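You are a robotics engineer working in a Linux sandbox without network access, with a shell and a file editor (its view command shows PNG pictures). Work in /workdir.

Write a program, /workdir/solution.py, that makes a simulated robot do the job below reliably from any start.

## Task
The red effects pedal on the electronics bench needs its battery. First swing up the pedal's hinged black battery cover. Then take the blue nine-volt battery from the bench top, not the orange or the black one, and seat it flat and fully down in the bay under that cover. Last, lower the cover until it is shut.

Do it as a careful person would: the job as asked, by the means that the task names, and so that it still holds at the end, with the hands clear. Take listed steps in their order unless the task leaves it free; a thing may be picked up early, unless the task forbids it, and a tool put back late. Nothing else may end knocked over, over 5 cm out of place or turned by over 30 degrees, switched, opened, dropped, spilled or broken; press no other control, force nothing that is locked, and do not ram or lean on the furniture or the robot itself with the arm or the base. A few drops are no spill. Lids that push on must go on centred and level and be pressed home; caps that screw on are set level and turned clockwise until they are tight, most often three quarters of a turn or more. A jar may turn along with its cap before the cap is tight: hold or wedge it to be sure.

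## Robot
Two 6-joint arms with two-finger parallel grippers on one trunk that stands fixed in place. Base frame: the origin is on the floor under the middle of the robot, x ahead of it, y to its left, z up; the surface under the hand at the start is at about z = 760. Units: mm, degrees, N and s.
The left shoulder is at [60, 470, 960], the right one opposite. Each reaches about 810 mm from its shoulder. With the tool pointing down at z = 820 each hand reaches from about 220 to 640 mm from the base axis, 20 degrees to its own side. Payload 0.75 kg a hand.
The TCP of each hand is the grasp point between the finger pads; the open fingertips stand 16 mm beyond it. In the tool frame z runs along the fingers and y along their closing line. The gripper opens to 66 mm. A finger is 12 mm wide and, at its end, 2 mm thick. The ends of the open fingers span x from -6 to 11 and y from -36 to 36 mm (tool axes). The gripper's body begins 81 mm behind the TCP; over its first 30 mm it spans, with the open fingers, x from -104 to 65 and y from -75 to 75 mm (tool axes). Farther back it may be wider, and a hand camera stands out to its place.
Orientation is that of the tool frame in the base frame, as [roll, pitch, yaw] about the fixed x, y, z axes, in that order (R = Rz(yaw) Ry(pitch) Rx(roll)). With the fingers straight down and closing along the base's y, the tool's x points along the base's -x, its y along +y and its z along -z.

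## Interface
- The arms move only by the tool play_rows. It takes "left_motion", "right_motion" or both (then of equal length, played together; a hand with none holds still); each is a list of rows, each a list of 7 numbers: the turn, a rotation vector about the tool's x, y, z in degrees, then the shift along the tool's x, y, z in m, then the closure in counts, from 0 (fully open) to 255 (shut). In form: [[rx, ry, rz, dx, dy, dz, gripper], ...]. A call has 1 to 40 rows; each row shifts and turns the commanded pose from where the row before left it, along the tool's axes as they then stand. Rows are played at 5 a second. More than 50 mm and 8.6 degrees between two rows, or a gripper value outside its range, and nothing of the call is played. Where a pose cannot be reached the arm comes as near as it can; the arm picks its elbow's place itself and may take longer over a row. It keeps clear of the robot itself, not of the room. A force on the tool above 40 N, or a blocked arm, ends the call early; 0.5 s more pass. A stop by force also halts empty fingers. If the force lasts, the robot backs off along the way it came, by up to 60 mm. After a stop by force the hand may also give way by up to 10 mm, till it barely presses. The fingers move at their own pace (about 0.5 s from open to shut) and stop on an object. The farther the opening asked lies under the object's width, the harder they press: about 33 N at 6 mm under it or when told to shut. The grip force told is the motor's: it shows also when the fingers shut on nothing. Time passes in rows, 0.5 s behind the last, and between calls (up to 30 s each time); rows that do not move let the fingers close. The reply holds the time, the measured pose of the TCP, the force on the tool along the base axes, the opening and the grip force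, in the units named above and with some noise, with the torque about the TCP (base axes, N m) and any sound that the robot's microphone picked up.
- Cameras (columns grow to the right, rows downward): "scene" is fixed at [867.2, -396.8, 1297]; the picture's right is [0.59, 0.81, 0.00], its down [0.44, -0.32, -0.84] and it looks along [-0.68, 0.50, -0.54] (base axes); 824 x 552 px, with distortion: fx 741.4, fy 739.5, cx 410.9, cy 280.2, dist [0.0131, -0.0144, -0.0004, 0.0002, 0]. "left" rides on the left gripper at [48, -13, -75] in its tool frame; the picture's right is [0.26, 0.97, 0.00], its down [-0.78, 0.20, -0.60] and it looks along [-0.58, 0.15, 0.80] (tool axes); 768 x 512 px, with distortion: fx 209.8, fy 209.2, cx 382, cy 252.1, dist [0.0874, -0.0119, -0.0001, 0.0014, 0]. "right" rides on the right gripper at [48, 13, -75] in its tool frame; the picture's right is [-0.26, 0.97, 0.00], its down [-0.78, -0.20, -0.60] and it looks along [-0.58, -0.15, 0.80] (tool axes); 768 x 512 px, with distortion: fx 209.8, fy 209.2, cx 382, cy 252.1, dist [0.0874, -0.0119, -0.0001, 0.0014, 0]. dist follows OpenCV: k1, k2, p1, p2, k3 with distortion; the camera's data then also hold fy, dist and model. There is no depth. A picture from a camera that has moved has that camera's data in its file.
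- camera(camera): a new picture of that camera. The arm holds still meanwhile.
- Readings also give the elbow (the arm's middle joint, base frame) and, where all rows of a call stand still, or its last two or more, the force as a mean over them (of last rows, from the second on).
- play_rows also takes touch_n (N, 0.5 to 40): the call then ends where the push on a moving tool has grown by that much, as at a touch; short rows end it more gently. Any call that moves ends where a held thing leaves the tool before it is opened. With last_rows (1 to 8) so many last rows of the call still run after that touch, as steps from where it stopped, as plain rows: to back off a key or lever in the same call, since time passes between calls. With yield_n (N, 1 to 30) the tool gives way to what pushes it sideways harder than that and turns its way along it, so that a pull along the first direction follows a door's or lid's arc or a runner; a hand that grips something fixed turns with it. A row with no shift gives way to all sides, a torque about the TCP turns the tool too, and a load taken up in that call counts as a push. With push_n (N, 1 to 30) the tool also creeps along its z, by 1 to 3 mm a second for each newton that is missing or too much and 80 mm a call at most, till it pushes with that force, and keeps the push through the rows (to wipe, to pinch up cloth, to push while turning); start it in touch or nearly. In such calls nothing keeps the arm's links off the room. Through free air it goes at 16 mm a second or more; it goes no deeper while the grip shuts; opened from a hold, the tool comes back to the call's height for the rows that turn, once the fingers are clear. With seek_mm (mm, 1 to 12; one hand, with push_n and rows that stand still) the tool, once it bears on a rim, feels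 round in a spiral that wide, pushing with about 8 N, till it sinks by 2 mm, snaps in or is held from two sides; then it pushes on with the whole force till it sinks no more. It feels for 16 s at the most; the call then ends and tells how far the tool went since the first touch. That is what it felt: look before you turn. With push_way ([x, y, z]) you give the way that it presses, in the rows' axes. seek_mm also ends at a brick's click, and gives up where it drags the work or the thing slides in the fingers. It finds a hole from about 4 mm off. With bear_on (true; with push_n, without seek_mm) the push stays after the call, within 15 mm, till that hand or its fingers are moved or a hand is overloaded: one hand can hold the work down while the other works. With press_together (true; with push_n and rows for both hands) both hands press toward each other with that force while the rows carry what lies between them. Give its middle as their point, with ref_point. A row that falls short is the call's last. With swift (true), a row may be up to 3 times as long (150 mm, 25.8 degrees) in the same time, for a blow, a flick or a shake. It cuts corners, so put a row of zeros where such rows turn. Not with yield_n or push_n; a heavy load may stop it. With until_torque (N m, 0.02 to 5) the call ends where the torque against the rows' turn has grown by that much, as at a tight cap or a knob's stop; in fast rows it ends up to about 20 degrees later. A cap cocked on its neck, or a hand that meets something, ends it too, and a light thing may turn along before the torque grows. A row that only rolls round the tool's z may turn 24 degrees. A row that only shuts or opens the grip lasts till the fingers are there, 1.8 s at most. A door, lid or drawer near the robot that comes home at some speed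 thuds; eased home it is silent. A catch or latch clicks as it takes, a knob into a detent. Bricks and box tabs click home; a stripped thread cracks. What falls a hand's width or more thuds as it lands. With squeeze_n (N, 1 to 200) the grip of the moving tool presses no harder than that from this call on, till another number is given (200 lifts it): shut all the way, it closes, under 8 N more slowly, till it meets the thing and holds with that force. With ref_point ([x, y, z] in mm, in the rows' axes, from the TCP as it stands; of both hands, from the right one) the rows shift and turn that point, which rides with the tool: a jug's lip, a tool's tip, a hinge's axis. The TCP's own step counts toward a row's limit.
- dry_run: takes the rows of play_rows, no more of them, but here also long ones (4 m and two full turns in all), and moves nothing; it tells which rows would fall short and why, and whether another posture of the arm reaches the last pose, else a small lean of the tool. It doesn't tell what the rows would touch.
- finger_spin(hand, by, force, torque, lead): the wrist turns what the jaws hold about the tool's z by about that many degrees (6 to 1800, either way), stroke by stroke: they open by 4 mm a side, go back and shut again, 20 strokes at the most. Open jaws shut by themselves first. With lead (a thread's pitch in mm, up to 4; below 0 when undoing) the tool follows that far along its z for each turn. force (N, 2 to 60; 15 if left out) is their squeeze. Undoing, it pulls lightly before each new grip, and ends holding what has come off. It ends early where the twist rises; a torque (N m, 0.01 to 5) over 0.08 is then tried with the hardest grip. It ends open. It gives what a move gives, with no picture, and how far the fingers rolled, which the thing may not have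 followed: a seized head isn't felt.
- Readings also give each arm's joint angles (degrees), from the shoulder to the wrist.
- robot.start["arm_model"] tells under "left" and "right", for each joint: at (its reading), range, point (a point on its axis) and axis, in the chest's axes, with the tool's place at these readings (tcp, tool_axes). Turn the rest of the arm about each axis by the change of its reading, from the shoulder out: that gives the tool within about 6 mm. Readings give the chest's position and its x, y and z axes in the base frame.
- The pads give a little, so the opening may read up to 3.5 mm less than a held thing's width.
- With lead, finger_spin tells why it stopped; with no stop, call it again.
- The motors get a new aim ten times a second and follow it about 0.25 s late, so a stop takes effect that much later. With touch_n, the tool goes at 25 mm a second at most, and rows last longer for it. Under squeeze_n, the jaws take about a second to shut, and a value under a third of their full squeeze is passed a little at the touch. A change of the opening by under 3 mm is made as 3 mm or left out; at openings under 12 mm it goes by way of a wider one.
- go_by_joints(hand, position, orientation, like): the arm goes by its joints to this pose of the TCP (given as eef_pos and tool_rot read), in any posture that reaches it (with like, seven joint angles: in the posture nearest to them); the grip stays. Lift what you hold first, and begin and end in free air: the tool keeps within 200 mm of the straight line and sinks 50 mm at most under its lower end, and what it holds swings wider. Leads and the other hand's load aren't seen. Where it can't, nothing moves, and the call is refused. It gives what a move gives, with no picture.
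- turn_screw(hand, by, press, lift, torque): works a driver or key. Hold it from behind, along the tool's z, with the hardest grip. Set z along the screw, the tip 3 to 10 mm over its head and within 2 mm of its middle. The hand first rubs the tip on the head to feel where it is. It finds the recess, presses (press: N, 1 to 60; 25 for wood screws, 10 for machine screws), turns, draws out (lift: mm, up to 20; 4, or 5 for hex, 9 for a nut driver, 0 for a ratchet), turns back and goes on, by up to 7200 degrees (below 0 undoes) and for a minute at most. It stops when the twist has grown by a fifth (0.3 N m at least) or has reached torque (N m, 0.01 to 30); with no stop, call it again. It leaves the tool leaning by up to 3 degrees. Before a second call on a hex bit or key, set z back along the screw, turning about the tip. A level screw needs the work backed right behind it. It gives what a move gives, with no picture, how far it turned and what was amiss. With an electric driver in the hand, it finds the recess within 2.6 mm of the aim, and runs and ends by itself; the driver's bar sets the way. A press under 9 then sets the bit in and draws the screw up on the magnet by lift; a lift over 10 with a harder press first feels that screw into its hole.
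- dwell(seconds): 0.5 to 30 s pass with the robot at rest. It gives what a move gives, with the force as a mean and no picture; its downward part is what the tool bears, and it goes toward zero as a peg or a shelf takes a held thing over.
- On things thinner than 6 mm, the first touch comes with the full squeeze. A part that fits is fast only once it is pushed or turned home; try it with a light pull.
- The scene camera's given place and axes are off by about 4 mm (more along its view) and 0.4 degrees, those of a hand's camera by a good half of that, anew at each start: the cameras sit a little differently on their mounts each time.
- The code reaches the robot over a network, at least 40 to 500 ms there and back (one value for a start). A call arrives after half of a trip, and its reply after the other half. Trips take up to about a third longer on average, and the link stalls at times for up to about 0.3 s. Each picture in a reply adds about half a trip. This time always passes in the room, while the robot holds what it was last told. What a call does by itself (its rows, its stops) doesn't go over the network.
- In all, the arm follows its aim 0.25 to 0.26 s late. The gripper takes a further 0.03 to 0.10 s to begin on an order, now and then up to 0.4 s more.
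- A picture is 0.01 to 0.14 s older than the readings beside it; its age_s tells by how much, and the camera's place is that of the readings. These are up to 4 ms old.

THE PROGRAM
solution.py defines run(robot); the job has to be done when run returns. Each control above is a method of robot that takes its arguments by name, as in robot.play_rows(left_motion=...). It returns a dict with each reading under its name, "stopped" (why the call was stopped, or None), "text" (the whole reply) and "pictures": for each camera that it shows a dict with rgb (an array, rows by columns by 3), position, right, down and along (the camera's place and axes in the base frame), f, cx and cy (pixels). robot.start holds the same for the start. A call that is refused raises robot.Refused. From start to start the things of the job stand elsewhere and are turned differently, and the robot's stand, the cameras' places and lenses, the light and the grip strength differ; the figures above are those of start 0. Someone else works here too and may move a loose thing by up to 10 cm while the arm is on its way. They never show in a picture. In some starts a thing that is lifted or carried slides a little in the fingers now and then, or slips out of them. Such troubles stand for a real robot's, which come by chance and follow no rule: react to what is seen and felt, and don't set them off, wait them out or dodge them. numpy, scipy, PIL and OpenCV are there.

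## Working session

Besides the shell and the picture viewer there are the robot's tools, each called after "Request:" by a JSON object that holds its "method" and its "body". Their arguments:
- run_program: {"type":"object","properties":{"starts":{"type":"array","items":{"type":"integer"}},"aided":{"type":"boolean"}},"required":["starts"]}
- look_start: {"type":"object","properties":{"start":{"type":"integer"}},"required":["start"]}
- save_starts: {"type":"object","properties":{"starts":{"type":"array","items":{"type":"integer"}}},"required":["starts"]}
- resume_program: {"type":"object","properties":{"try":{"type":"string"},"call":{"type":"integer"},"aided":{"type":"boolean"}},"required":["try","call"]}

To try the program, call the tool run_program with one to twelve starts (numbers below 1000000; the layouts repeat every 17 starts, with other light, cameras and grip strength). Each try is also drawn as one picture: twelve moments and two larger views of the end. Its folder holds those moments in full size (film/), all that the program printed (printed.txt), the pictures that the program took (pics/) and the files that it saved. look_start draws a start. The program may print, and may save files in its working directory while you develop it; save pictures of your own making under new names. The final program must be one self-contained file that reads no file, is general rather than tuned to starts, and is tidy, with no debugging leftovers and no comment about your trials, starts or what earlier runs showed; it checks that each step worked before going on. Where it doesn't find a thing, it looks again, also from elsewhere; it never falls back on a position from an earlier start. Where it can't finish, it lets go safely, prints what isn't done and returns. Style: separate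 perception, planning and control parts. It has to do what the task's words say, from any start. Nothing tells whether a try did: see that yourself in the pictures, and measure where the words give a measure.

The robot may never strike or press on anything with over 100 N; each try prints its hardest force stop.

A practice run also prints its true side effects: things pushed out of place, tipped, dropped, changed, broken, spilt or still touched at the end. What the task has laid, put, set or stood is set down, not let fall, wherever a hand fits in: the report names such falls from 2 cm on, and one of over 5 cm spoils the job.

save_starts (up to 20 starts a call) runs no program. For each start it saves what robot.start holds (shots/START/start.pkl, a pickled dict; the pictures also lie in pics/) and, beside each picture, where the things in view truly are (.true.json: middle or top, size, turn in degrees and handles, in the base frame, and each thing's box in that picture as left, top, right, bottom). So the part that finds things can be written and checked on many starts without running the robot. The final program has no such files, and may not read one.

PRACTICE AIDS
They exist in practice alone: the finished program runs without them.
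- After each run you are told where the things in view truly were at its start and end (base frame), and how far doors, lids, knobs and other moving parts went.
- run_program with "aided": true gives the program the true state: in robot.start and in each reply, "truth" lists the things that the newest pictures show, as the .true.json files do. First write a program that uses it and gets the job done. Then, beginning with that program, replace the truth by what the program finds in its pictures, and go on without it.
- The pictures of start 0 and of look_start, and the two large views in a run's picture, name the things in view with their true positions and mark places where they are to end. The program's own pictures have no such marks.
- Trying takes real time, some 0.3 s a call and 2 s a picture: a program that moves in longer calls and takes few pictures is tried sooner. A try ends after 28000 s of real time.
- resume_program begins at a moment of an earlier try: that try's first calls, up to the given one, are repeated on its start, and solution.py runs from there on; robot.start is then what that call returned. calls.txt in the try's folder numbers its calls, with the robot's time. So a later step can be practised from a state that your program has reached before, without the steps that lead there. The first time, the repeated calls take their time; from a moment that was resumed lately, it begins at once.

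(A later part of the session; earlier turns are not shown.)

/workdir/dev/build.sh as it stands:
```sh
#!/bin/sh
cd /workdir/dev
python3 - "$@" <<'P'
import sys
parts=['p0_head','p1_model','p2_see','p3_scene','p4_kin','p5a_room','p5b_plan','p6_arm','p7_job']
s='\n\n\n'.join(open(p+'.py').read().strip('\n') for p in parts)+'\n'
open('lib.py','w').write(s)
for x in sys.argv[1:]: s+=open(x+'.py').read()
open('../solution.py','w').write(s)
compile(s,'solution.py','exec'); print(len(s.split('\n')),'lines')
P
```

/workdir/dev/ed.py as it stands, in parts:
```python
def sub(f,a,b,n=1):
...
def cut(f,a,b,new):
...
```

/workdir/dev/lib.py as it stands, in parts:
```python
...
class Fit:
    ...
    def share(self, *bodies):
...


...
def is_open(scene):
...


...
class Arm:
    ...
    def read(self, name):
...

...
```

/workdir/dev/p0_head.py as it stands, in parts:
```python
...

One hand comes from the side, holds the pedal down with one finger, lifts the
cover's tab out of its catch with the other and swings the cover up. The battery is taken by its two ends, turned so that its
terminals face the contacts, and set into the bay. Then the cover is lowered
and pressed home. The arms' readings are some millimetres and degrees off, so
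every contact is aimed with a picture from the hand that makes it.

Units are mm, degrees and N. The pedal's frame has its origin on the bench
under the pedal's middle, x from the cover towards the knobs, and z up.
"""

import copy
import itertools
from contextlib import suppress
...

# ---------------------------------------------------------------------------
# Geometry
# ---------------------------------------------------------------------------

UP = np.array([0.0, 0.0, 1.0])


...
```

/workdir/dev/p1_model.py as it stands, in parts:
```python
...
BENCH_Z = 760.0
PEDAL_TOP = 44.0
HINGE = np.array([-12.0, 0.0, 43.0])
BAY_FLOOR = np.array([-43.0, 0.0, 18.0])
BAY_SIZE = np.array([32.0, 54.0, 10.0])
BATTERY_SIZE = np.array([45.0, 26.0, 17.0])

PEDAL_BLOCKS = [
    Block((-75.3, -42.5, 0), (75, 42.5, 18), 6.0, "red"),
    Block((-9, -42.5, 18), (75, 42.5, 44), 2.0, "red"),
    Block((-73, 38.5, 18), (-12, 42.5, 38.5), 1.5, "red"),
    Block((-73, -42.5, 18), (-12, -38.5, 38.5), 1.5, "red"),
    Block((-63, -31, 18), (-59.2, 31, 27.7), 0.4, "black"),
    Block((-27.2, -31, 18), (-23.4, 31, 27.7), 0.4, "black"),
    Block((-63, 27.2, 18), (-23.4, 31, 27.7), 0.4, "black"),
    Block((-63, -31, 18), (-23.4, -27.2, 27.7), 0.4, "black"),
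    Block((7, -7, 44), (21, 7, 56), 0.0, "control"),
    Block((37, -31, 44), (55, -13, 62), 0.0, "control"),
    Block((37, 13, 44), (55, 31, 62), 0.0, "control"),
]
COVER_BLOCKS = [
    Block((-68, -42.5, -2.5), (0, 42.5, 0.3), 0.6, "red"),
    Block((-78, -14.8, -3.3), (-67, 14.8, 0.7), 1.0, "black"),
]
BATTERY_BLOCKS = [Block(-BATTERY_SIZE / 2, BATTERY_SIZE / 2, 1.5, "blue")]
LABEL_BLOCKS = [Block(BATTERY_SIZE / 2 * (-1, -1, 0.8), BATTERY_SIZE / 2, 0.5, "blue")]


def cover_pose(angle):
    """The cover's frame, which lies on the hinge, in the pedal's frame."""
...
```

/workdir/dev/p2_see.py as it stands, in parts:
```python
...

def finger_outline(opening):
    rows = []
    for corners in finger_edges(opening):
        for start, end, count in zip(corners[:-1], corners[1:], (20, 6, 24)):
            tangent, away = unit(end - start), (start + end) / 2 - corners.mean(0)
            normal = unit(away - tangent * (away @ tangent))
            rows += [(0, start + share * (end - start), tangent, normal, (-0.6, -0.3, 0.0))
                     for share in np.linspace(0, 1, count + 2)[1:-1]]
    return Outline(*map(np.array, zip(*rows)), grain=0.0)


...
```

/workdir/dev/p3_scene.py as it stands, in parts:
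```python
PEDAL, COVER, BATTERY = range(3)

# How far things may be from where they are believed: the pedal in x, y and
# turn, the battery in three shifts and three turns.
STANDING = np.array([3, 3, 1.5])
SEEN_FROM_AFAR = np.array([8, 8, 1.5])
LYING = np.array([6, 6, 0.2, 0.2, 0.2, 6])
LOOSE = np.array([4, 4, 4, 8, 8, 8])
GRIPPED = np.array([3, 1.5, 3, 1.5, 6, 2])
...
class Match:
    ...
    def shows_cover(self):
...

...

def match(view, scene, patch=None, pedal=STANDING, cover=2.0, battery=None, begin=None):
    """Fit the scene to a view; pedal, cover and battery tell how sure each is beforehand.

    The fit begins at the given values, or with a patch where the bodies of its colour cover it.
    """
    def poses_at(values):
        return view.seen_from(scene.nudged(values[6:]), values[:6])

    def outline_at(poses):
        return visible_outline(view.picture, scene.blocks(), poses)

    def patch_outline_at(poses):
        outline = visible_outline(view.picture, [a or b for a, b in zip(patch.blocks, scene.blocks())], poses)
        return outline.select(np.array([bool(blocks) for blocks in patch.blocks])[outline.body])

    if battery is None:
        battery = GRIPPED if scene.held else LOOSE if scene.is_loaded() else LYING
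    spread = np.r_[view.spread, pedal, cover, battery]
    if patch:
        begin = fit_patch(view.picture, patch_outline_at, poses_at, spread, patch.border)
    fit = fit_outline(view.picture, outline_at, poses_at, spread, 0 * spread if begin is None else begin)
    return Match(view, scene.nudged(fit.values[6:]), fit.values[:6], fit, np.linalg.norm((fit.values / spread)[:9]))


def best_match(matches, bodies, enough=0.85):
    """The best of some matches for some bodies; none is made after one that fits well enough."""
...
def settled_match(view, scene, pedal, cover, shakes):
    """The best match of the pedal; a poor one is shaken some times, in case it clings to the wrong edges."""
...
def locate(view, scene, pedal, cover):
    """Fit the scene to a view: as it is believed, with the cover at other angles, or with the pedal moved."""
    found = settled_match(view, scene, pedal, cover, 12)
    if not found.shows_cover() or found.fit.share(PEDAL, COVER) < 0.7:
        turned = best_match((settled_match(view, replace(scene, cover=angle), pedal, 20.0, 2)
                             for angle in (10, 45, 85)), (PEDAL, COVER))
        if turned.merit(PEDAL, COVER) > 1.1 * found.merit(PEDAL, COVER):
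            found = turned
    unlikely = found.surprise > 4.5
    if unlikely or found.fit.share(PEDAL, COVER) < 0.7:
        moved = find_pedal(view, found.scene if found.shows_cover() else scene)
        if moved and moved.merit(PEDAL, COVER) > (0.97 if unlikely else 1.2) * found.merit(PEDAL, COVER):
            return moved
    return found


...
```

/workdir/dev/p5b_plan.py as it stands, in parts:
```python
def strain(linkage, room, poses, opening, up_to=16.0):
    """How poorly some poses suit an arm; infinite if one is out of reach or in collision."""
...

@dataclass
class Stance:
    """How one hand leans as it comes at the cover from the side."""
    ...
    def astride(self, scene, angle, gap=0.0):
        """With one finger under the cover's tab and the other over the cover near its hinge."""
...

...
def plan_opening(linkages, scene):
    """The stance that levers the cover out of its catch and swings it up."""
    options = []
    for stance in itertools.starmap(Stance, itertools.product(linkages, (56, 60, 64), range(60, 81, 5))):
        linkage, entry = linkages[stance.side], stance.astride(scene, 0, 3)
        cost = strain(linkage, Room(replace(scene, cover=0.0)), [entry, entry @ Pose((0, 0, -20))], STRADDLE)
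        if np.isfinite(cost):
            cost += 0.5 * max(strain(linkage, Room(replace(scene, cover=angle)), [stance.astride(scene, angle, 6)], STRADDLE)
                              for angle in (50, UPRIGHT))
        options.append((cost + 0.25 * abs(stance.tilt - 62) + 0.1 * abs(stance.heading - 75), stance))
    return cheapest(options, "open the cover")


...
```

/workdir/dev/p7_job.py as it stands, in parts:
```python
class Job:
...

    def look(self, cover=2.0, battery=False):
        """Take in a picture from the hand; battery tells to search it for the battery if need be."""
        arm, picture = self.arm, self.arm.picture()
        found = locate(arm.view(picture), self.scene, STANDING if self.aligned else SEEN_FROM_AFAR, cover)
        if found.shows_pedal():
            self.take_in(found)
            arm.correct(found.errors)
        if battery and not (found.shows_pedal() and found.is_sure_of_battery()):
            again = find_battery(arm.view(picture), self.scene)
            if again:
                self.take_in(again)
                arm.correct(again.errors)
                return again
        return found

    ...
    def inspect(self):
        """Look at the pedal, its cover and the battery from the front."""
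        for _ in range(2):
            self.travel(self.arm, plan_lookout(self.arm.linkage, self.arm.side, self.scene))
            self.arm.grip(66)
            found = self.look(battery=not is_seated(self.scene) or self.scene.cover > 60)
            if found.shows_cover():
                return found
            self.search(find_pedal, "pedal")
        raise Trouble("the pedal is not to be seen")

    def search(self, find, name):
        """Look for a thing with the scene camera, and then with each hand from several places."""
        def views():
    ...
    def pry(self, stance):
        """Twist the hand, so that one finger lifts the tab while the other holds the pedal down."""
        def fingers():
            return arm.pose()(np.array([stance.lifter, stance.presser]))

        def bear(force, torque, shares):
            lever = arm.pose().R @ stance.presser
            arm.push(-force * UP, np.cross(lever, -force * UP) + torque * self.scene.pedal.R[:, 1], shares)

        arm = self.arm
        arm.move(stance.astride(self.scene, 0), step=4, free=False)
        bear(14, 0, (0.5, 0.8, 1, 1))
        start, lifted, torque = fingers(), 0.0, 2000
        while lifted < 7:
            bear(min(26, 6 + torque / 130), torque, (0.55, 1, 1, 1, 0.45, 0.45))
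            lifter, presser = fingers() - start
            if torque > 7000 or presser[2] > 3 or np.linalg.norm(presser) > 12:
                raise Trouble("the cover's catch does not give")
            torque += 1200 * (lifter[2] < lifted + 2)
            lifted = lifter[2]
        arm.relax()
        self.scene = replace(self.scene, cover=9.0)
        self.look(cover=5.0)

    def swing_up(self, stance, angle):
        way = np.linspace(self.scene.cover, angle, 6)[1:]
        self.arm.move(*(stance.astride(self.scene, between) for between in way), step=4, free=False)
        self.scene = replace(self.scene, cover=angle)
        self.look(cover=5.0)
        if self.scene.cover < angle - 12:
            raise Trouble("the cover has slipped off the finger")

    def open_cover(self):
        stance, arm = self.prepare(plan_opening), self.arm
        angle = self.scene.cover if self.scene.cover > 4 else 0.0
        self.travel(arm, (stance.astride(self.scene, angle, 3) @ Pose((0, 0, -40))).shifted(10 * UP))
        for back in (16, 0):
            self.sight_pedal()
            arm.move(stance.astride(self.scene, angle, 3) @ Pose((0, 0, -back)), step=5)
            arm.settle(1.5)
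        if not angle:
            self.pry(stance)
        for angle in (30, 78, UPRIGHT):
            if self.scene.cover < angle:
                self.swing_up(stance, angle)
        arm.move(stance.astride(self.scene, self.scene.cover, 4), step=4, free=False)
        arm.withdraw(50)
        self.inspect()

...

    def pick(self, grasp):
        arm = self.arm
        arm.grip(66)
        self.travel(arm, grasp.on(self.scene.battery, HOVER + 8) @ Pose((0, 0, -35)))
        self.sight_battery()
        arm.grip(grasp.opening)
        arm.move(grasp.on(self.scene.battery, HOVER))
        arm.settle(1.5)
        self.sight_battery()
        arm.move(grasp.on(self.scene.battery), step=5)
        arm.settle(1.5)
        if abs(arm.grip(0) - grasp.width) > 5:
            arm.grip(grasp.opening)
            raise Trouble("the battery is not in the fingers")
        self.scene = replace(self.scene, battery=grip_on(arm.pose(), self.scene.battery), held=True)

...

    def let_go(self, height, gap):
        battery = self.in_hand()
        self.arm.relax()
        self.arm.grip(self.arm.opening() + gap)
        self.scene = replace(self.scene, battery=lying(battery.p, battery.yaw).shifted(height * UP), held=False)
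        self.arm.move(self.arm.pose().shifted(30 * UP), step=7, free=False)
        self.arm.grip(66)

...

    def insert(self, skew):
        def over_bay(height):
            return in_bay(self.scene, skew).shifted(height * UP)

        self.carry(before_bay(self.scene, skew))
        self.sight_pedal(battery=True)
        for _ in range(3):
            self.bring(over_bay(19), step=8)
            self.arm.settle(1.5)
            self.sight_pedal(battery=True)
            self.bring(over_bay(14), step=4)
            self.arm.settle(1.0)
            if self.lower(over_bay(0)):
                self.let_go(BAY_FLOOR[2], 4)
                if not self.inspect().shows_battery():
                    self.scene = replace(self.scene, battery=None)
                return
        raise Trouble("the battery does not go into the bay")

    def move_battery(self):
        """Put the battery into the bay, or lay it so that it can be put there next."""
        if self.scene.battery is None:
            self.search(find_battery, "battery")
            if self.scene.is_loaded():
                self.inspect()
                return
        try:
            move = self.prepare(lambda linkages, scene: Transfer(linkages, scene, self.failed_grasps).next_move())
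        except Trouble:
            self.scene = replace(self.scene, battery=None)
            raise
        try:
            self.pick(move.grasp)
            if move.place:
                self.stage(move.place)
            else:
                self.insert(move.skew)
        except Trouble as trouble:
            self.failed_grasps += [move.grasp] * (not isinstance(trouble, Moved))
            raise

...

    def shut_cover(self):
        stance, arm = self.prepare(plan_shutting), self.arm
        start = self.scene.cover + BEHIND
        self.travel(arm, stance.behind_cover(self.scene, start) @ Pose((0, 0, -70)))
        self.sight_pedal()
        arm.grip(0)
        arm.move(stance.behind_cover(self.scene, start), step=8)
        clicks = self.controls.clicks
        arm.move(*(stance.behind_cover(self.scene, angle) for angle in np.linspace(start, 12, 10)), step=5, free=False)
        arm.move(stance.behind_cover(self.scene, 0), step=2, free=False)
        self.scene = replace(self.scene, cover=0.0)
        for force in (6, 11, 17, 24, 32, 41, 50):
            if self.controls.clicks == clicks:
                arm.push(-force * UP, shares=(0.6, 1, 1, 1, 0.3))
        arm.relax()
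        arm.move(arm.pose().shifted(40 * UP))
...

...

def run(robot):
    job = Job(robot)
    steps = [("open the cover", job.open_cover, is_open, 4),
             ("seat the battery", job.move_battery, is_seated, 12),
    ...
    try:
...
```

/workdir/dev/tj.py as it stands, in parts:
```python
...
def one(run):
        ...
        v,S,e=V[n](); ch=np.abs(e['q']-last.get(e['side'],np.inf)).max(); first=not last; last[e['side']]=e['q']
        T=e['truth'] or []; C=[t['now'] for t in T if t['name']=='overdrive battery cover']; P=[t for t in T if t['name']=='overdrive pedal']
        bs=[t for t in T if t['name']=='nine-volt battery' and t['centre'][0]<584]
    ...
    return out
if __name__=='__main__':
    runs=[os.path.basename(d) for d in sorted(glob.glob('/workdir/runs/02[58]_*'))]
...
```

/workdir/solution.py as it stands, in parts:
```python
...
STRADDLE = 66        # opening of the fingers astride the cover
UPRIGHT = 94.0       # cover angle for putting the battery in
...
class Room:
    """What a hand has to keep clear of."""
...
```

View /workdir/m1.png

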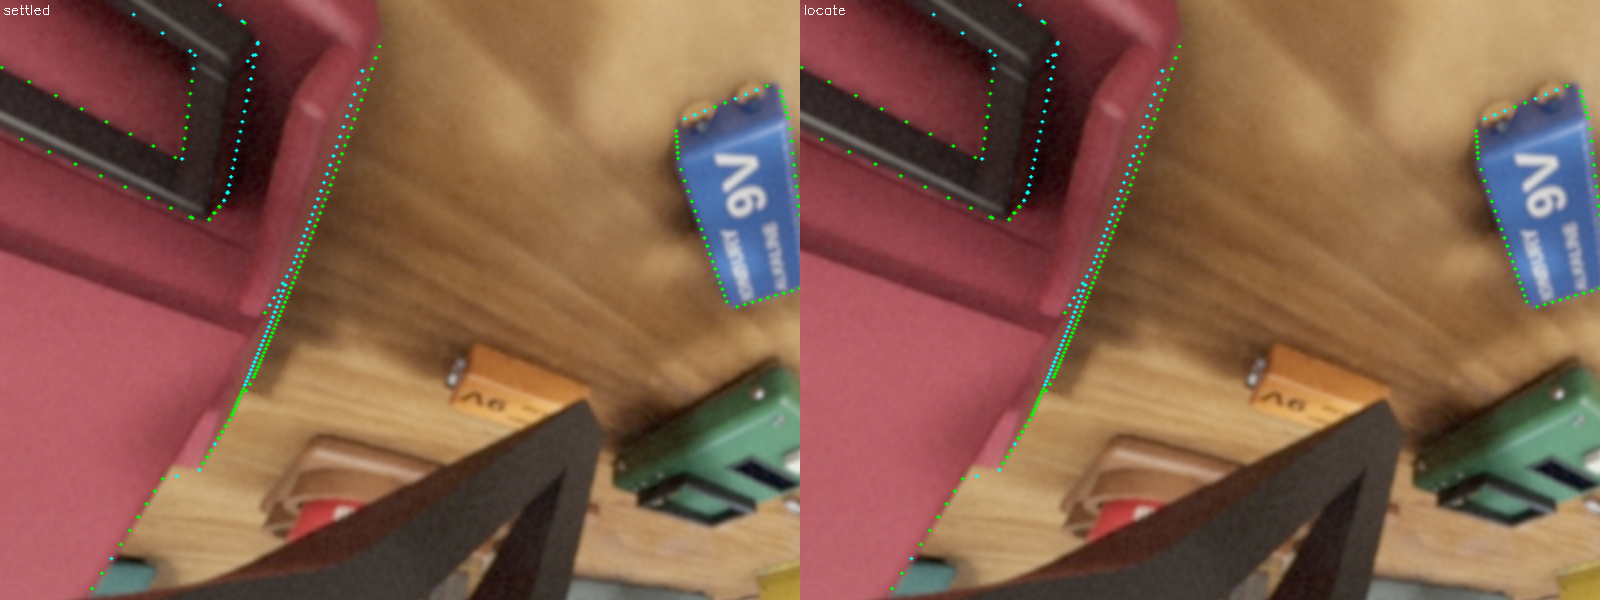

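```bash
cd /workdir/dev; cat ed.py; mkdir -p old/v7; cp p*.py old/v7/; python3 - <<'E'
exec(open('ed.py').read())
sub('p3_scene.py','''# How far things may be from where they are believed: the pedal in x, y and
# turn, the battery in three shifts and three turns.
STANDING = np.array([3, 3, 1.5])
SEEN_FROM_AFAR = np.array([8, 8, 1.5])
''','''# How far things may be from where they are believed: the pedal in x, y and
# turn, the cover in its angle, the battery in three shifts and three turns.
STANDING = np.array([3, 3, 1.5])
SEEN_FROM_AFAR = np.array([8, 8, 1.5])
UNTOUCHED, TOUCHED, ANYWHERE = 2.0, 5.0, 20.0
''')
sub('p3_scene.py','pedal=STANDING, cover=2.0, battery=None','pedal=STANDING, cover=UNTOUCHED, battery=None')
sub('p3_scene.py','''    """Fit the scene to a view: as it is believed, with the cover at other angles, or with the pedal moved."""
    found = settled_match(view, scene, pedal, cover, 12)
    if not found.shows_cover() or found.fit.share(PEDAL, COVER) < 0.7:
        turned = best_match((settled_match(view, replace(scene, cover=angle), pedal, 20.0, 2)
''','''    """Fit the scene to a view: as it is believed, with a touched cover at other angles, or with the pedal moved."""
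    found = settled_match(view, scene, pedal, cover, 12)
    if cover > UNTOUCHED and (not found.shows_cover() or found.fit.share(PEDAL, COVER) < 0.7):
        turned = best_match((settled_match(view, replace(scene, cover=angle), pedal, ANYWHERE, 2)
''')
sub('p7_job.py','def look(self, cover=2.0,','def look(self, cover=UNTOUCHED,')
sub('p7_job.py','found = self.look(battery=not is_seated','found = self.look(TOUCHED, battery=not is_seated')
s=open('p7_job.py').read().replace('self.look(cover=5.0)','self.look(TOUCHED)'); open('p7_job.py','w').write(s)
sub('p7_job.py','''        if self.scene.battery is None:
            self.search(find_battery, "battery")
''','''        if not is_open(self.scene):
            self.open_cover()
            return
        if self.scene.battery is None:
            self.search(find_battery, "battery")
''')
E
./build.sh x1; cat > tm.py <<'E'
exec(open('rep.py').read())
def one(run):
    V=views(run); n=max(V); v,S,e=V[n](); T=e['truth'] or []; C=[t['now'] for t in T if t['name']=='overdrive battery cover']
    return run,C,[round(float(locate(v,replace(S,cover=b),STANDING,c).scene.cover),1) for b,c in ((0,2.),(0,5.),(4,5.))]
if __name__=='__main__':
    runs=[os.path.basename(d) for d in sorted(glob.glob('/workdir/runs/02[589]_*'))]
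    from multiprocessing import Pool
    with Pool(2) as P:
        for r in P.map(one,runs,1): print(*r)
E
OMP_NUM_THREADS=1 python3 tm.py; for d in /workdir/runs/02[589]*; do awk '/== shut_cover/{f=1} f&&/ push /{print $0}' $d/trace.txt | tail -1 | sed -e 's/  */ /g; s/.*push//; s/lead.*q2/q2/; s/open.*//' ; done | sort -t- -k4 -n | tail -40
```

```text
def sub(f,a,b,n=1):
    s=open(f).read(); assert s.count(a)>=1,(f,a); open(f,'w').write(s.replace(a,b) if n==0 else s.replace(a,b,n))
def cut(f,a,b,new):
    s=open(f).read(); i=s.index(a); j=len(s) if b is None else s.index(b,i); open(f,'w').write(s[:i]+new+s[j:])
1786 lines
025_start101 [-0.0] [-0.1, -0.1, -0.1]
025_start102 [-0.0] [0.1, 0.1, 0.2]
025_start103 [-0.0] [0.1, 0.1, 0.2]
025_start104 [96.2] [0.0, 0.0, 4.0]
025_start105 [-0.0] [0.1, 0.1, 0.1]
025_start106 [-0.0] [0.3, 0.3, 0.3]
025_start107 [-0.0] [0.4, 0.5, 0.5]
025_start108 [-0.0] [0.2, 0.2, 0.2]
025_start109 [-0.0] [0.0, 0.0, 0.1]
025_start110 [-0.0] [0.1, 0.1, 0.1]
025_start111 [-0.0] [0.1, 0.1, 0.2]
025_start112 [-0.0] [-0.0, -0.0, 0.0]
028_start104 [-0.0] [0.3, 0.3, 0.3]
028_start113 [-0.0] [0.0, 0.1, 0.1]
028_start114 [-0.0] [-0.0, -0.0, 0.0]
028_start115 [-0.0] [-0.0, -0.0, -0.0]
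028_start116 [95.0] [0.2, 95.0, 95.0]
028_start117 [-0.0] [-0.1, -0.2, -0.1]
028_start118 [-0.0] [0.1, 0.1, 0.2]
028_start119 [-0.0] [0.3, 0.3, 0.3]
028_start120 [-0.0] [0.4, 0.4, 0.4]
028_start121 [-0.0] [0.2, 0.2, 0.2]
028_start122 [-0.0] [0.0, 0.1, 0.1]
028_start123 [-0.0] [0.2, 0.2, 0.2]
029_start104 [-0.0] [0.3, 0.3, 0.3]
029_start116 [-0.0] [0.1, 0.1, 0.1]
029_start117 [-0.0] [0.1, 0.1, 0.1]
029_start121 [-0.0] [0.2, 0.2, 0.2]
029_start124 [-0.0] [0.3, 0.3, 0.3]
029_start125 [-0.0] [0.1, 0.2, 0.2]
029_start126 [-0.0] [0.2, 0.2, 0.2]
029_start127 [-0.0] [0.2, 0.2, 0.2]
029_start128 [-0.0] [0.1, 0.1, 0.1]
029_start129 [-0.0] [0.2, 0.2, 0.2]
029_start130 [-0.0] [0.2, 0.3, 0.3]
029_start131 [-0.0] [0.3, 0.3, 0.3]
 r [ -0. -0. -11.] at [ 504.1 -107.8 63.5] F [-12.1, -5.4, 2.7] q2 39.9 
 r [ -0. -0. -11.] at [482.8 -68.9 63.9] F [3.4, 2.8, 1.7] q2 42.1 
 r [ -0. -0. -11.] at [492.1 -19.4 66. ] F [0.5, 0.9, 0.2] q2 47.1 
 r [ -0. -0. -11.] at [492.4 -72.6 61.1] F [-2.0, -1.2, 3.4] q2 42.1 
 r [ -0. -0. -11.] at [495.9 -61.1 62.2] F [-1.7, -2.1, 3.3] q2 42.9 
 r [ -0. -0. -11.] at [500.7 -74.6 62.5] F [-4.6, -1.8, 2.9] q2 43.9 
 r [ -0. -0. -11.] at [540.3 -14.6 61.4] F [-4.7, -2.5, 3.9] q2 51.9 
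 r [ -0. -0. -17.] at [ 484.4 -100. 65.2] F [1.9, 0.6, 2.6] q2 40.0 
 r [ -0. -0. -17.] at [ 491.7 -109.8 62.5] F [-0.9, -1.8, 4.9] q2 39.7 
 r [ -0. -0. -17.] at [ 494.5 -101.5 63.2] F [4.6, 4.0, 2.8] q2 39.7 
 r [ -0. -0. -17.] at [ 499.2 -113.5 63.1] F [13.7, 6.6, 1.9] q2 39.1 
 r [ -0. -0. -17.] at [ 500.8 -109.6 63.5] F [10.3, 3.8, 3.0] q2 40.5 
 r [ -0. -0. -17.] at [490.1 -77.6 62.6] F [-1.5, -0.6, 3.8] q2 42.4 
 r [ -0. -0. -17.] at [492.2 -77.6 62.3] F [-1.3, -2.6, 4.6] q2 41.5 
 r [ -0. -0. -17.] at [492.8 -90.9 60. ] F [1.8, 2.2, 3.6] q2 41.7 
 r [ -0. -0. -17.] at [492.9 -73.3 62.5] F [8.0, 4.7, 0.1] q2 42.0 
 r [ -0. -0. -17.] at [493.2 -23.1 63. ] F [-2.2, -3.1, 4.6] q2 47.4 
 r [ -0. -0. -17.] at [494. -77.7 60.8] F [-1.6, -0.6, 4.2] q2 42.1 
 r [ -0. -0. -17.] at [496.6 -72.1 62.8] F [13.8, 6.9, 1.3] q2 42.8 
 r [ -0. -0. -17.] at [550. -12.6 60.8] F [-11.9, -9.2, 8.3] q2 53.2 
 l [ -0. -0. -24.] at [502.8 25.8 65.1] F [-1.7, 2.2, 5.7] q2 47.1 
 r [ -0. -0. -24.] at [ 492.4 -115.5 64.5] F [-11.8, -5.7, 8.4] q2 39.7 
 r [ -0. -0. -24.] at [ 494.5 -110.1 62.6] F [-6.4, -1.8, 2.2] q2 39.6 
 r [ -0. -0. -24.] at [ 499.2 -107.1 62.6] F [-5.4, -4.5, 6.8] q2 38.6 
 r [ -0. -0. -24.] at [ 504.5 -108.1 63.7] F [-4.9, -1.6, 5.0] q2 39.1 
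 r [ -0. -0. -24.] at [492.5 -74.4 60.6] F [10.5, 8.0, 3.8] q2 42.2 
 r [ -0. -0. -24.] at [493.5 -13.8 62.3] F [-6.5, -3.1, 8.1] q2 46.5 
 r [ -0. -0. -24.] at [496.2 -70.4 62. ] F [-1.3, -2.8, 7.1] q2 42.7 
 r [ -0. -0. -24.] at [498.3 -72.3 60.6] F [-9.5, -7.0, 8.1] q2 42.6 
 r [ -0. -0. -24.] at [501.4 -66.9 62.7] F [-5.0, -3.7, 7.5] q2 42.9 
 r [ -0. -0. -32.] at [ 498.7 -120.7 63.3] F [-4.4, -0.2, 7.1] q2 40.9 
 r [ -0. -0. -32.] at [ 509.2 -107. 63. ] F [-2.5, -3.3, 8.7] q2 39.8 
 r [ -0. -0. -32.] at [502.6 -86.8 62.9] F [-8.1, -4.1, 9.2] q2 44.2 
 r [ -0. -0. -41.] at [ 504.5 -117.4 63.7] F [-0.7, 1.4, 0.3] q2 39.2 
```

```bash
cd /workdir/dev; ./build.sh; awk 'length>120{print FILENAME": "FNR": "length}' p*.py; python3 -m pyflakes ../solution.py 2>&1 | head; python3 - <<'E'
import ast,re,collections
s=open('/workdir/solution.py').read(); t=ast.parse(s)
names=[n.name for n in ast.walk(t) if isinstance(n,(ast.FunctionDef,ast.ClassDef))]+[x.id for n in t.body if isinstance(n,ast.Assign) for tt in n.targets for x in ast.walk(tt) if isinstance(x,ast.Name)]
for n in set(names):
    if len(re.findall(r'\b'+n+r'\b',s))<2: print('unused',n)
for n in ast.walk(t):
    if isinstance(n,(ast.FunctionDef,ast.ClassDef)) and not ast.get_docstring(n) and n.end_lineno-n.lineno>7: print('nodoc',n.name,n.end_lineno-n.lineno)
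    if isinstance(n,ast.FunctionDef) and n.end_lineno-n.lineno>28: print('long',n.name,n.end_lineno-n.lineno)
E
grep -n "terminals\|contacts" ../solution.py | head -20
```

```text
1719 lines
p0_head.py: 4: 125
p5b_plan.py: 119: 125
python3.13: No module named pyflakes
unused __call__
unused PEDAL_TOP
unused __matmul__
unused run
unused BAY_SIZE
nodoc finger_outline 8
long find_battery 32
nodoc run 14
nodoc __init__ 8
nodoc guesses 12
nodoc __init__ 10
nodoc __init__ 9
nodoc open_cover 15
nodoc pick 14
nodoc insert 17
nodoc shut_cover 16
nodoc views 8
5:terminals face the contacts, and set into the bay. Then the cover is lowered
583:    def terminals_ahead(self):
584:        """Above zero if the terminals are at the battery's +x end, below if at the other.
586:        The label's large letters cross its middle at the terminals' end; at the
599:        """The battery's pose, turned so that its x points to the terminals if its label shows them."""
600:        reverse = not self.scene.held and self.scene.battery.tilt < 30 and self.terminals_ahead() < -0.3
1003:    """The pose of a seated battery, with its terminals towards the contacts."""
1030:    """A hold on the battery; quarter counts turns from its terminals to the hand's heading."""
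```

```bash
cd /workdir/dev; python3 - <<'E'
exec(open('ed.py').read())
cut('p0_head.py','One hand comes from the side','Units are mm','''One hand comes from the side, holds the pedal down with one finger, lifts the
cover's tab out of its catch with the other and swings the cover up. The
battery is taken by its two ends, turned so that its terminals face the
contacts, and set into the bay. Then the cover is lowered and pressed home.
The arms' readings are some millimetres and degrees off, so every contact is
aimed with a picture from the hand that makes it.

Perception fits the outlines of box models to the pictures. Planning chooses
an arm and its poses for each step. Control moves the arms, and repeats each
step until the pictures show it done.

''')
sub('p1_model.py','''@dataclass
class Block:''','''# ---------------------------------------------------------------------------
# Shapes of the pedal, the battery and the hands
# ---------------------------------------------------------------------------

@dataclass
class Block:''')
sub('p1_model.py','PEDAL_TOP = 44.0\n','')
sub('p1_model.py','BAY_SIZE = np.array([32.0, 54.0, 10.0])\n','')
cut('p1_model.py','PEDAL_BLOCKS = [','BATTERY_BLOCKS','''PEDAL_BLOCKS = [
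    # The base, the housing behind the hinge and the two side walls.
    Block((-75.3, -42.5, 0), (75, 42.5, 18), 6.0, "red"),
    Block((-9, -42.5, 18), (75, 42.5, 44), 2.0, "red"),
    Block((-73, 38.5, 18), (-12, 42.5, 38.5), 1.5, "red"),
    Block((-73, -42.5, 18), (-12, -38.5, 38.5), 1.5, "red"),
    # The bay's rim.
    Block((-63, -31, 18), (-59.2, 31, 27.7), 0.4, "black"),
    Block((-27.2, -31, 18), (-23.4, 31, 27.7), 0.4, "black"),
    Block((-63, 27.2, 18), (-23.4, 31, 27.7), 0.4, "black"),
    Block((-63, -31, 18), (-23.4, -27.2, 27.7), 0.4, "black"),
    # The footswitch and the knobs.
    Block((7, -7, 44), (21, 7, 56), 0.0, "control"),
    Block((37, -31, 44), (55, -13, 62), 0.0, "control"),
    Block((37, 13, 44), (55, 31, 62), 0.0, "control"),
]
COVER_BLOCKS = [
    # The plate and its tab.
    Block((-68, -42.5, -2.5), (0, 42.5, 0.3), 0.6, "red"),
    Block((-78, -14.8, -3.3), (-67, 14.8, 0.7), 1.0, "black"),
]
''')
sub('p2_see.py','def finger_outline(opening):\n','def finger_outline(opening):\n    """The outline of both fingers, in the tool\'s frame."""\n')
sub('p5b_plan.py','''            cost += 0.5 * max(strain(linkage, Room(replace(scene, cover=angle)), [stance.astride(scene, angle, 6)], STRADDLE)
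                              for angle in (50, UPRIGHT))
''','''            cost += 0.5 * max(strain(linkage, Room(replace(scene, cover=angle)),
                                     [stance.astride(scene, angle, 6)], STRADDLE) for angle in (50, UPRIGHT))
''')
sub('p7_job.py','    def swing_up(self, stance, angle):\n','    def swing_up(self, stance, angle):\n        """Raise the cover along its arc, and see that it has come along."""\n')
sub('p7_job.py','    def open_cover(self):\n','    def open_cover(self):\n        """Get a finger under the tab, free the cover from its catch and swing it upright."""\n')
sub('p7_job.py','    def pick(self, grasp):\n','    def pick(self, grasp):\n        """Close in on the battery with two looks, and shut the fingers on it."""\n')
sub('p7_job.py','    def let_go(self, height, gap):\n','    def let_go(self, height, gap):\n        """Open the fingers by a gap from a battery that rests at a height over the bench, and lift them."""\n')
sub('p7_job.py','    def insert(self, skew):\n','    def insert(self, skew):\n        """Aim the held battery at the bay, and set it down in it."""\n')
sub('p7_job.py','    def shut_cover(self):\n','    def shut_cover(self):\n        """Lower the cover with shut fingers, and press ever harder until its catch clicks."""\n')
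sub('p7_job.py','def run(robot):\n','def run(robot):\n    """Do the steps in their order, tell what is left undone, and move the hands clear."""\n')
E
./build.sh; awk 'length>120{print FILENAME": "FNR": "length}' ../solution.py; sed -n 1,30p ../solution.py; cat ta.py; OMP_NUM_THREADS=1 timeout 550 python3 ta.py
```

```text
1738 lines
"""Put the blue nine-volt battery into the red effects pedal.

One hand comes from the side, holds the pedal down with one finger, lifts the
cover's tab out of its catch with the other and swings the cover up. The
battery is taken by its two ends, turned so that its terminals face the
contacts, and set into the bay. Then the cover is lowered and pressed home.
The arms' readings are some millimetres and degrees off, so every contact is
aimed with a picture from the hand that makes it.

Perception fits the outlines of box models to the pictures. Planning chooses
an arm and its poses for each step. Control moves the arms, and repeats each
step until the pictures show it done.

Units are mm, degrees and N. The pedal's frame has its origin on the bench
under the pedal's middle, x from the cover towards the knobs, and z up.
"""

import copy
import itertools
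from contextlib import suppress
from dataclasses import dataclass, replace
from functools import lru_cache

import cv2
import numpy as np
from scipy.spatial import cKDTree
from scipy.spatial.transform import Rotation


# ---------------------------------------------------------------------------
exec(open('rep.py').read())
import sys
starts=[int(a) for a in sys.argv[1:]] or sorted(int(os.path.basename(d)) for d in glob.glob('/workdir/shots/*'))
def one(s):
    p=loadpic(f'/workdir/shots/{s}/pics/000_scene'); T=json.load(open(f'/workdir/shots/{s}/pics/000_scene.true.json')); T=T if isinstance(T,list) else T['things']
    TP=[t for t in T if t['name']=='overdrive pedal'][0]; TB=[t for t in T if t['name']=='nine-volt battery' and t['centre'][0]<560][0]
    v=scene_view(p); t=time.time(); f=find_pedal(v,Scene(Pose()))
    if not f: return f'{s} NO PEDAL'
    o=f'{s} ped {f.fit.share(0,1):.2f}/{f.fit.count(0,1)} d {f.scene.pedal.p[:2]-TP["centre"][:2]} {wrap(f.scene.pedal.yaw-TP["yaw"]-90):.1f}'
    b=find_battery(v,f.scene)
    if not b: return o+' NO BATTERY'
    d=wrap(b.scene.battery.yaw-TB['yaw']); sg=1 if abs(d)<90 else -1
    return o+f' bat {b.fit.share(2):.2f}/{b.fit.count(2)} d {b.scene.battery.p[:2]-TB["centre"][:2]} {wrap(d+90*(1-sg)):.1f} roll {b.scene.battery.roll:.0f} term {sg*b.terminals_ahead():.2f} blue {b.blueness():.2f} n {len(bench_patches(v,"blue",12,150,6000))} {time.time()-t:.1f}s'
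from multiprocessing import Pool
with Pool(2) as P:
    for o in P.imap(one,starts): print(o)
0 ped 0.95/152 d [-0.9  0.2] -0.4 bat 0.78/35 d [ 0.1 -1.2] 0.0 roll 0 term 0.96 blue 0.12 n 4 7.7s
1 ped 0.93/138 d [-3.2 -0.4] -0.2 bat 0.91/31 d [-2.3  0.1] 0.3 roll -0 term 0.00 blue 0.12 n 2 4.2s
2 ped 0.95/221 d [-7.2 -3.5] 0.0 bat 0.67/43 d [-7.  -3.3] -2.4 roll 0 term 1.38 blue 0.17 n 4 7.6s
3 ped 0.82/149 d [ 1.6 -6.6] -0.2 bat 1.00/64 d [ 1.6 -5.7] 1.7 roll -0 term 1.11 blue 0.19 n 3 1.4s
4 ped 0.76/189 d [2.9 1.9] -0.5 bat 0.94/48 d [4.9 1.8] -2.5 roll 0 term 0.99 blue 0.18 n 4 9.9s
5 ped 0.82/194 d [ 4.3 -3.1] -0.2 bat 0.86/37 d [ 4.3 -3. ] -0.2 roll -0 term 0.58 blue 0.09 n 3 7.1s
6 ped 0.75/150 d [-7.3  0.4] -0.1 bat 0.88/56 d [-7.6  1.1] -0.2 roll 0 term 1.01 blue 0.15 n 4 9.8s
7 ped 0.86/194 d [-7.1  7.1] 0.2 bat 1.00/64 d [-7.8  6.4] -1.1 roll 0 term 0.72 blue 0.13 n 2 3.2s
8 ped 1.00/214 d [ 4.1 -2.8] -0.0 bat 0.86/55 d [ 4.1 -3.7] 1.8 roll -0 term 1.39 blue 0.17 n 3 7.0s
9 ped 0.97/208 d [-1.1 -5.3] 0.2 bat 0.82/50 d [-1.5 -6. ] 0.4 roll -0 term 0.26 blue 0.09 n 2 4.2s
10 ped 0.91/196 d [-5.1  1. ] -0.2 bat 1.00/64 d [-5.8  2.1] -0.4 roll 0 term 1.01 blue 0.16 n 1 0.4s
11 ped 0.81/164 d [-1.5  2.6] 0.3 bat 0.94/60 d [-2.2  1.6] 0.7 roll -0 term 0.35 blue 0.06 n 2 6.1s
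12 ped 1.00/147 d [-1.2 -0.1] -0.3 bat 0.81/52 d [0.6 0.1] -1.6 roll 0 term 1.02 blue 0.14 n 3 6.0s
13 ped 0.93/212 d [-3.  -7.7] 0.4 bat 0.88/56 d [-4.2 -7.8] -0.3 roll 0 term 0.82 blue 0.13 n 3 7.0s
14 ped 0.99/151 d [ 6.7 -0.8] 0.2 bat 0.98/63 d [ 5.4 -1.2] 0.4 roll -0 term 0.52 blue 0.11 n 2 0.8s
15 ped 0.90/209 d [-8.5  4.5] -0.1 bat 0.88/56 d [-7.9  4.1] -2.0 roll 0 term 0.88 blue 0.16 n 2 4.7s
16 ped 0.80/158 d [-0.8 -1.9] -0.1 bat 1.00/64 d [-1.3 -1.2] 0.9 roll 0 term 1.35 blue 0.21 n 4 1.4s
```

Request:
{"method": "run_program", "body": {"starts": [2001,2002,2003,2004,2005,2006,2007,2008,2009,2010,2011,2012], "aided": false}}

```text
start 2001: the program ran to its end; ended at 313 s after 114 calls; force stops 0; side effects: none; picture: runs/030_start2001/film.png
truly, at the start (base frame, mm): overdrive battery cover middle [521.0, -100.0, 802.0], turned to -0.0 degrees (shut 0.0, open 100.0); nine-volt battery middle [427.0, 39.0, 768.0], turned 42.0 degrees; overdrive battery bay top [527.0, -100.0, 778.0], turned -90.0 degrees; pick punch lever middle [555.0, -370.0, 903.0], turned to -0.0 degrees (shut 0.0, open 50.0); battery tester load button middle [514.0, 110.0, 792.0], slid to -0.0 (shut 0.0, open 3.0); battery tester middle [550.0, 110.0, 779.0], turned -90.0 degrees; second red patch lead plug middle [510.0, 243.0, 766.0], turned -179.0 degrees; overdrive footswitch middle [584.0, -100.0, 810.0], slid to -0.0 (shut 0.0, open 3.0); celluloid strip middle [570.0, -235.0, 762.0], turned -84.0 degrees; celluloid strip middle [570.0, -235.0, 761.0], turned -90.0 degrees; overdrive level knob middle [616.0, -122.0, 813.0], turned to 135.0 degrees (shut 0.0, open 270.0); nine-volt battery middle [585.0, 10.0, 768.0], turned -82.0 degrees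; second blue patch lead plug middle [580.0, 233.0, 766.0], turned -179.0 degrees; overdrive pedal middle [570.0, -100.0, 782.0], turned -90.0 degrees; overdrive drive knob middle [616.0, -78.0, 813.0], turned to 67.5 degrees (shut 0.0, open 270.0); metronome pendulum middle [544.0, -552.0, 884.0], turned to 0.0 degrees (shut -30.0, open 30.0)
truly, at the end (base frame, mm): overdrive battery cover middle [521.0, -100.0, 802.0], turned to -0.0 degrees (shut 0.0, open 100.0); nine-volt battery middle [526.0, -100.0, 786.0], turned -90.0 degrees; overdrive battery bay top [527.0, -100.0, 778.0], turned -91.0 degrees; pick punch lever middle [555.0, -370.0, 903.0], turned to -0.0 degrees (shut 0.0, open 50.0); second red patch lead plug middle [510.0, 243.0, 766.0], turned -179.0 degrees; battery tester load button middle [514.0, 110.0, 792.0], slid to -0.0 (shut 0.0, open 3.0); red patch lead middle [530.0, 410.0, 764.0]; celluloid strip middle [570.0, -235.0, 762.0], turned -84.0 degrees; celluloid strip middle [570.0, -235.0, 761.0], turned -90.0 degrees; second blue patch lead plug middle [580.0, 233.0, 766.0], turned -179.0 degrees; battery tester middle [550.0, 110.0, 779.0], turned -90.0 degrees; overdrive footswitch middle [584.0, -100.0, 810.0], slid to -0.0 (shut 0.0, open 3.0); metronome pendulum middle [544.0, -552.0, 884.0], turned to 0.0 degrees (shut -30.0, open 30.0); metronome tempo weight middle [541.0, -551.0, 873.0], slid to -0.0 (shut 0.0, open 80.0); overdrive level knob middle [616.0, -123.0, 813.0], turned to 135.0 degrees (shut 0.0, open 270.0); overdrive pedal middle [570.0, -100.0, 782.0], turned -91.0 degrees
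truly, parts that move: overdrive battery cover turns from 0 (shut) to 100 (open) degrees: -0 at the start, -0 to 95 on the way, -0 at the end; pick punch lever turns from 0 (shut) to 50 (open) degrees: -0 at the start, -0 to -0 on the way, -0 at the end; battery tester load button slides from 0 (shut) to 3 (open) mm: -0 at the start, -0 to -0 on the way, -0 at the end; overdrive footswitch slides from 0 (shut) to 3 (open) mm: -0 at the start, -0 to -0 on the way, -0 at the end; overdrive level knob turns from 0 (shut) to 270 (open) degrees: 135 at the start, 135 to 135 on the way, 135 at the end; overdrive drive knob turns from 0 (shut) to 270 (open) degrees: 67.5 at the start, 67.5 to 67.5 on the way, 67.5 at the end; metronome pendulum turns from -30 (shut) to 30 (open) degrees: 0 at the start, 0 to 0 on the way, 0 at the end; metronome tempo weight slides from 0 (shut) to 80 (open) mm: -0 at the start, -0 to -0 on the way, -0 at the end

start 2002: the program ran to its end; ended at 194 s after 89 calls; force stops 0; side effects: none; picture: runs/030_start2002/film.png
truly, at the start (base frame, mm): overdrive battery cover middle [521.0, -50.0, 802.0], turned to -0.0 degrees (shut 0.0, open 100.0); nine-volt battery middle [454.0, 26.0, 768.0], turned -29.0 degrees; overdrive battery bay top [527.0, -50.0, 778.0], turned -90.0 degrees; battery tester load button middle [514.0, 160.0, 792.0], slid to -0.0 (shut 0.0, open 3.0); battery tester middle [550.0, 160.0, 779.0], turned -90.0 degrees; nine-volt battery middle [585.0, 60.0, 768.0], turned -82.0 degrees; overdrive footswitch middle [584.0, -50.0, 810.0], slid to -0.0 (shut 0.0, open 3.0); second red patch lead plug middle [510.0, 293.0, 766.0], turned -179.0 degrees; overdrive drive knob middle [616.0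, -28.0, 813.0], turned to 67.5 degrees (shut 0.0, open 270.0); overdrive pedal middle [570.0, -50.0, 782.0], turned -90.0 degrees; pick punch lever middle [555.0, -320.0, 903.0], turned to -0.0 degrees (shut 0.0, open 50.0); overdrive level knob middle [616.0, -72.0, 813.0], turned to 135.0 degrees (shut 0.0, open 270.0); second blue patch lead plug middle [580.0, 283.0, 766.0], turned -179.0 degrees; vacuum tube middle [706.0, 90.0, 821.0], turned -90.0 degrees; vacuum tube middle [706.0, 140.0, 821.0], turned -90.0 degrees; vacuum tube middle [706.0, 40.0, 821.0], turned -90.0 degrees
truly, at the end (base frame, mm): overdrive battery cover middle [521.0, -54.0, 802.0], turned to -0.0 degrees (shut 0.0, open 100.0); nine-volt battery middle [525.0, -54.0, 786.0], turned -88.0 degrees; overdrive battery bay top [527.0, -53.0, 778.0], turned -88.0 degrees; pick punch lever middle [555.0, -320.0, 903.0], turned to -0.0 degrees (shut 0.0, open 50.0); second red patch lead plug middle [510.0, 293.0, 766.0], turned -179.0 degrees; battery tester load button middle [514.0, 160.0, 792.0], slid to -0.0 (shut 0.0, open 3.0); metronome pendulum middle [544.0, -502.0, 884.0], turned to 0.0 degrees (shut -30.0, open 30.0); battery tester middle [550.0, 160.0, 779.0], turned -90.0 degrees; celluloid strip middle [570.0, -185.0, 762.0], turned -84.0 degrees; celluloid strip middle [570.0, -185.0, 761.0], turned -90.0 degrees; metronome catch middle [529.0, -461.0, 780.0], turned to -0.0 degrees (shut 0.0, open 48.0); second blue patch lead plug middle [580.0, 283.0, 766.0], turned -179.0 degrees; red patch lead middle [530.0, 460.0, 764.0]; overdrive footswitch middle [584.0, -52.0, 810.0], slid to -0.0 (shut 0.0, open 3.0); metronome middle [584.0, -509.0, 865.0], turned -100.0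 degrees; overdrive level knob middle [617.0, -73.0, 813.0], turned to 135.0 degrees (shut 0.0, open 270.0)
truly, parts that move: overdrive battery cover turns from 0 (shut) to 100 (open) degrees: -0 at the start, -0 to 95.3 on the way, -0 at the end; battery tester load button slides from 0 (shut) to 3 (open) mm: -0 at the start, -0 to -0 on the way, -0 at the end; overdrive footswitch slides from 0 (shut) to 3 (open) mm: -0 at the start, -0 to -0 on the way, -0 at the end; overdrive drive knob turns from 0 (shut) to 270 (open) degrees: 67.5 at the start, 67.5 to 67.5 on the way, 67.5 at the end; pick punch lever turns from 0 (shut) to 50 (open) degrees: -0 at the start, -0 to -0 on the way, -0 at the end; overdrive level knob turns from 0 (shut) to 270 (open) degrees: 135 at the start, 135 to 135 on the way, 135 at the end; metronome catch turns from 0 (shut) to 48 (open) degrees: -0 at the start, -0 to -0 on the way, -0 at the end; metronome pendulum turns from -30 (shut) to 30 (open) degrees: 0 at the start, 0 to 0 on the way, 0 at the end

start 2003: the program ran to its end; ended at 280 s after 109 calls; force stops 0; side effects: none; picture: runs/030_start2003/film.png
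truly, at the start (base frame, mm): overdrive battery cover middle [521.0, -100.0, 802.0], turned to -0.0 degrees (shut 0.0, open 100.0); nine-volt battery middle [402.0, -14.0, 768.0], turned 157.0 degrees; overdrive battery bay top [527.0, -100.0, 778.0], turned -90.0 degrees; pick punch lever middle [555.0, -370.0, 903.0], turned to -0.0 degrees (shut 0.0, open 50.0); battery tester load button middle [514.0, 110.0, 792.0], slid to -0.0 (shut 0.0, open 3.0); overdrive footswitch middle [584.0, -100.0, 810.0], slid to -0.0 (shut 0.0, open 3.0); celluloid strip middle [570.0, -235.0, 762.0], turned -84.0 degrees; celluloid strip middle [570.0, -235.0, 761.0], turned -90.0 degrees; battery tester middle [550.0, 110.0, 779.0], turned -90.0 degrees; overdrive level knob middle [616.0, -122.0, 813.0], turned to 135.0 degrees (shut 0.0, open 270.0); overdrive pedal middle [570.0, -100.0, 782.0], turned -90.0 degrees; second red patch lead plug middle [510.0, 243.0, 766.0], turned -179.0 degrees; overdrive drive knob middle [616.0, -78.0, 813.0], turned to 67.5 degrees (shut 0.0, open 270.0); nine-volt battery middle [585.0, 10.0, 768.0], turned -82.0 degrees; second blue patch lead plug middle [580.0, 233.0, 766.0], turned -179.0 degrees; wired jack plug middle [710.0, -245.0, 796.0], turned -90.0 degrees
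truly, at the end (base frame, mm): overdrive battery cover middle [525.0, -98.0, 802.0], turned to -0.0 degrees (shut 0.0, open 100.0); nine-volt battery middle [531.0, -98.0, 786.0], turned -89.0 degrees; overdrive battery bay top [531.0, -98.0, 778.0], turned -90.0 degrees; pick punch lever middle [555.0, -370.0, 903.0], turned to -0.0 degrees (shut 0.0, open 50.0); second red patch lead plug middle [510.0, 243.0, 766.0], turned -179.0 degrees; battery tester load button middle [514.0, 110.0, 792.0], slid to -0.0 (shut 0.0, open 3.0); red patch lead middle [530.0, 410.0, 764.0]; celluloid strip middle [570.0, -235.0, 762.0], turned -84.0 degrees; celluloid strip middle [570.0, -235.0, 761.0], turned -90.0 degrees; second blue patch lead plug middle [580.0, 233.0, 766.0], turned -179.0 degrees; battery tester middle [550.0, 110.0, 779.0], turned -90.0 degrees; overdrive footswitch middle [588.0, -98.0, 810.0], slid to -0.0 (shut 0.0, open 3.0); blue patch lead middle [600.0, 400.0, 764.0]; overdrive pedal middle [574.0, -98.0, 782.0], turned -90.0 degrees; overdrive level knob middle [620.0, -120.0, 813.0], turned to 135.0 degrees (shut 0.0, open 270.0); overdrive drive knob middle [620.0, -76.0, 813.0], turned to 67.5 degrees (shut 0.0, open 270.0)
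truly, parts that move: overdrive battery cover turns from 0 (shut) to 100 (open) degrees: -0 at the start, -0 to 95 on the way, -0 at the end; pick punch lever turns from 0 (shut) to 50 (open) degrees: -0 at the start, -0 to -0 on the way, -0 at the end; battery tester load button slides from 0 (shut) to 3 (open) mm: -0 at the start, -0 to -0 on the way, -0 at the end; overdrive footswitch slides from 0 (shut) to 3 (open) mm: -0 at the start, -0 to -0 on the way, -0 at the end; overdrive level knob turns from 0 (shut) to 270 (open) degrees: 135 at the start, 135 to 135 on the way, 135 at the end; overdrive drive knob turns from 0 (shut) to 270 (open) degrees: 67.5 at the start, 67.5 to 67.5 on the way, 67.5 at the end

start 2004: the program ran to its end; ended at 224 s after 91 calls; force stops 0; side effects: none; picture: runs/030_start2004/film.png
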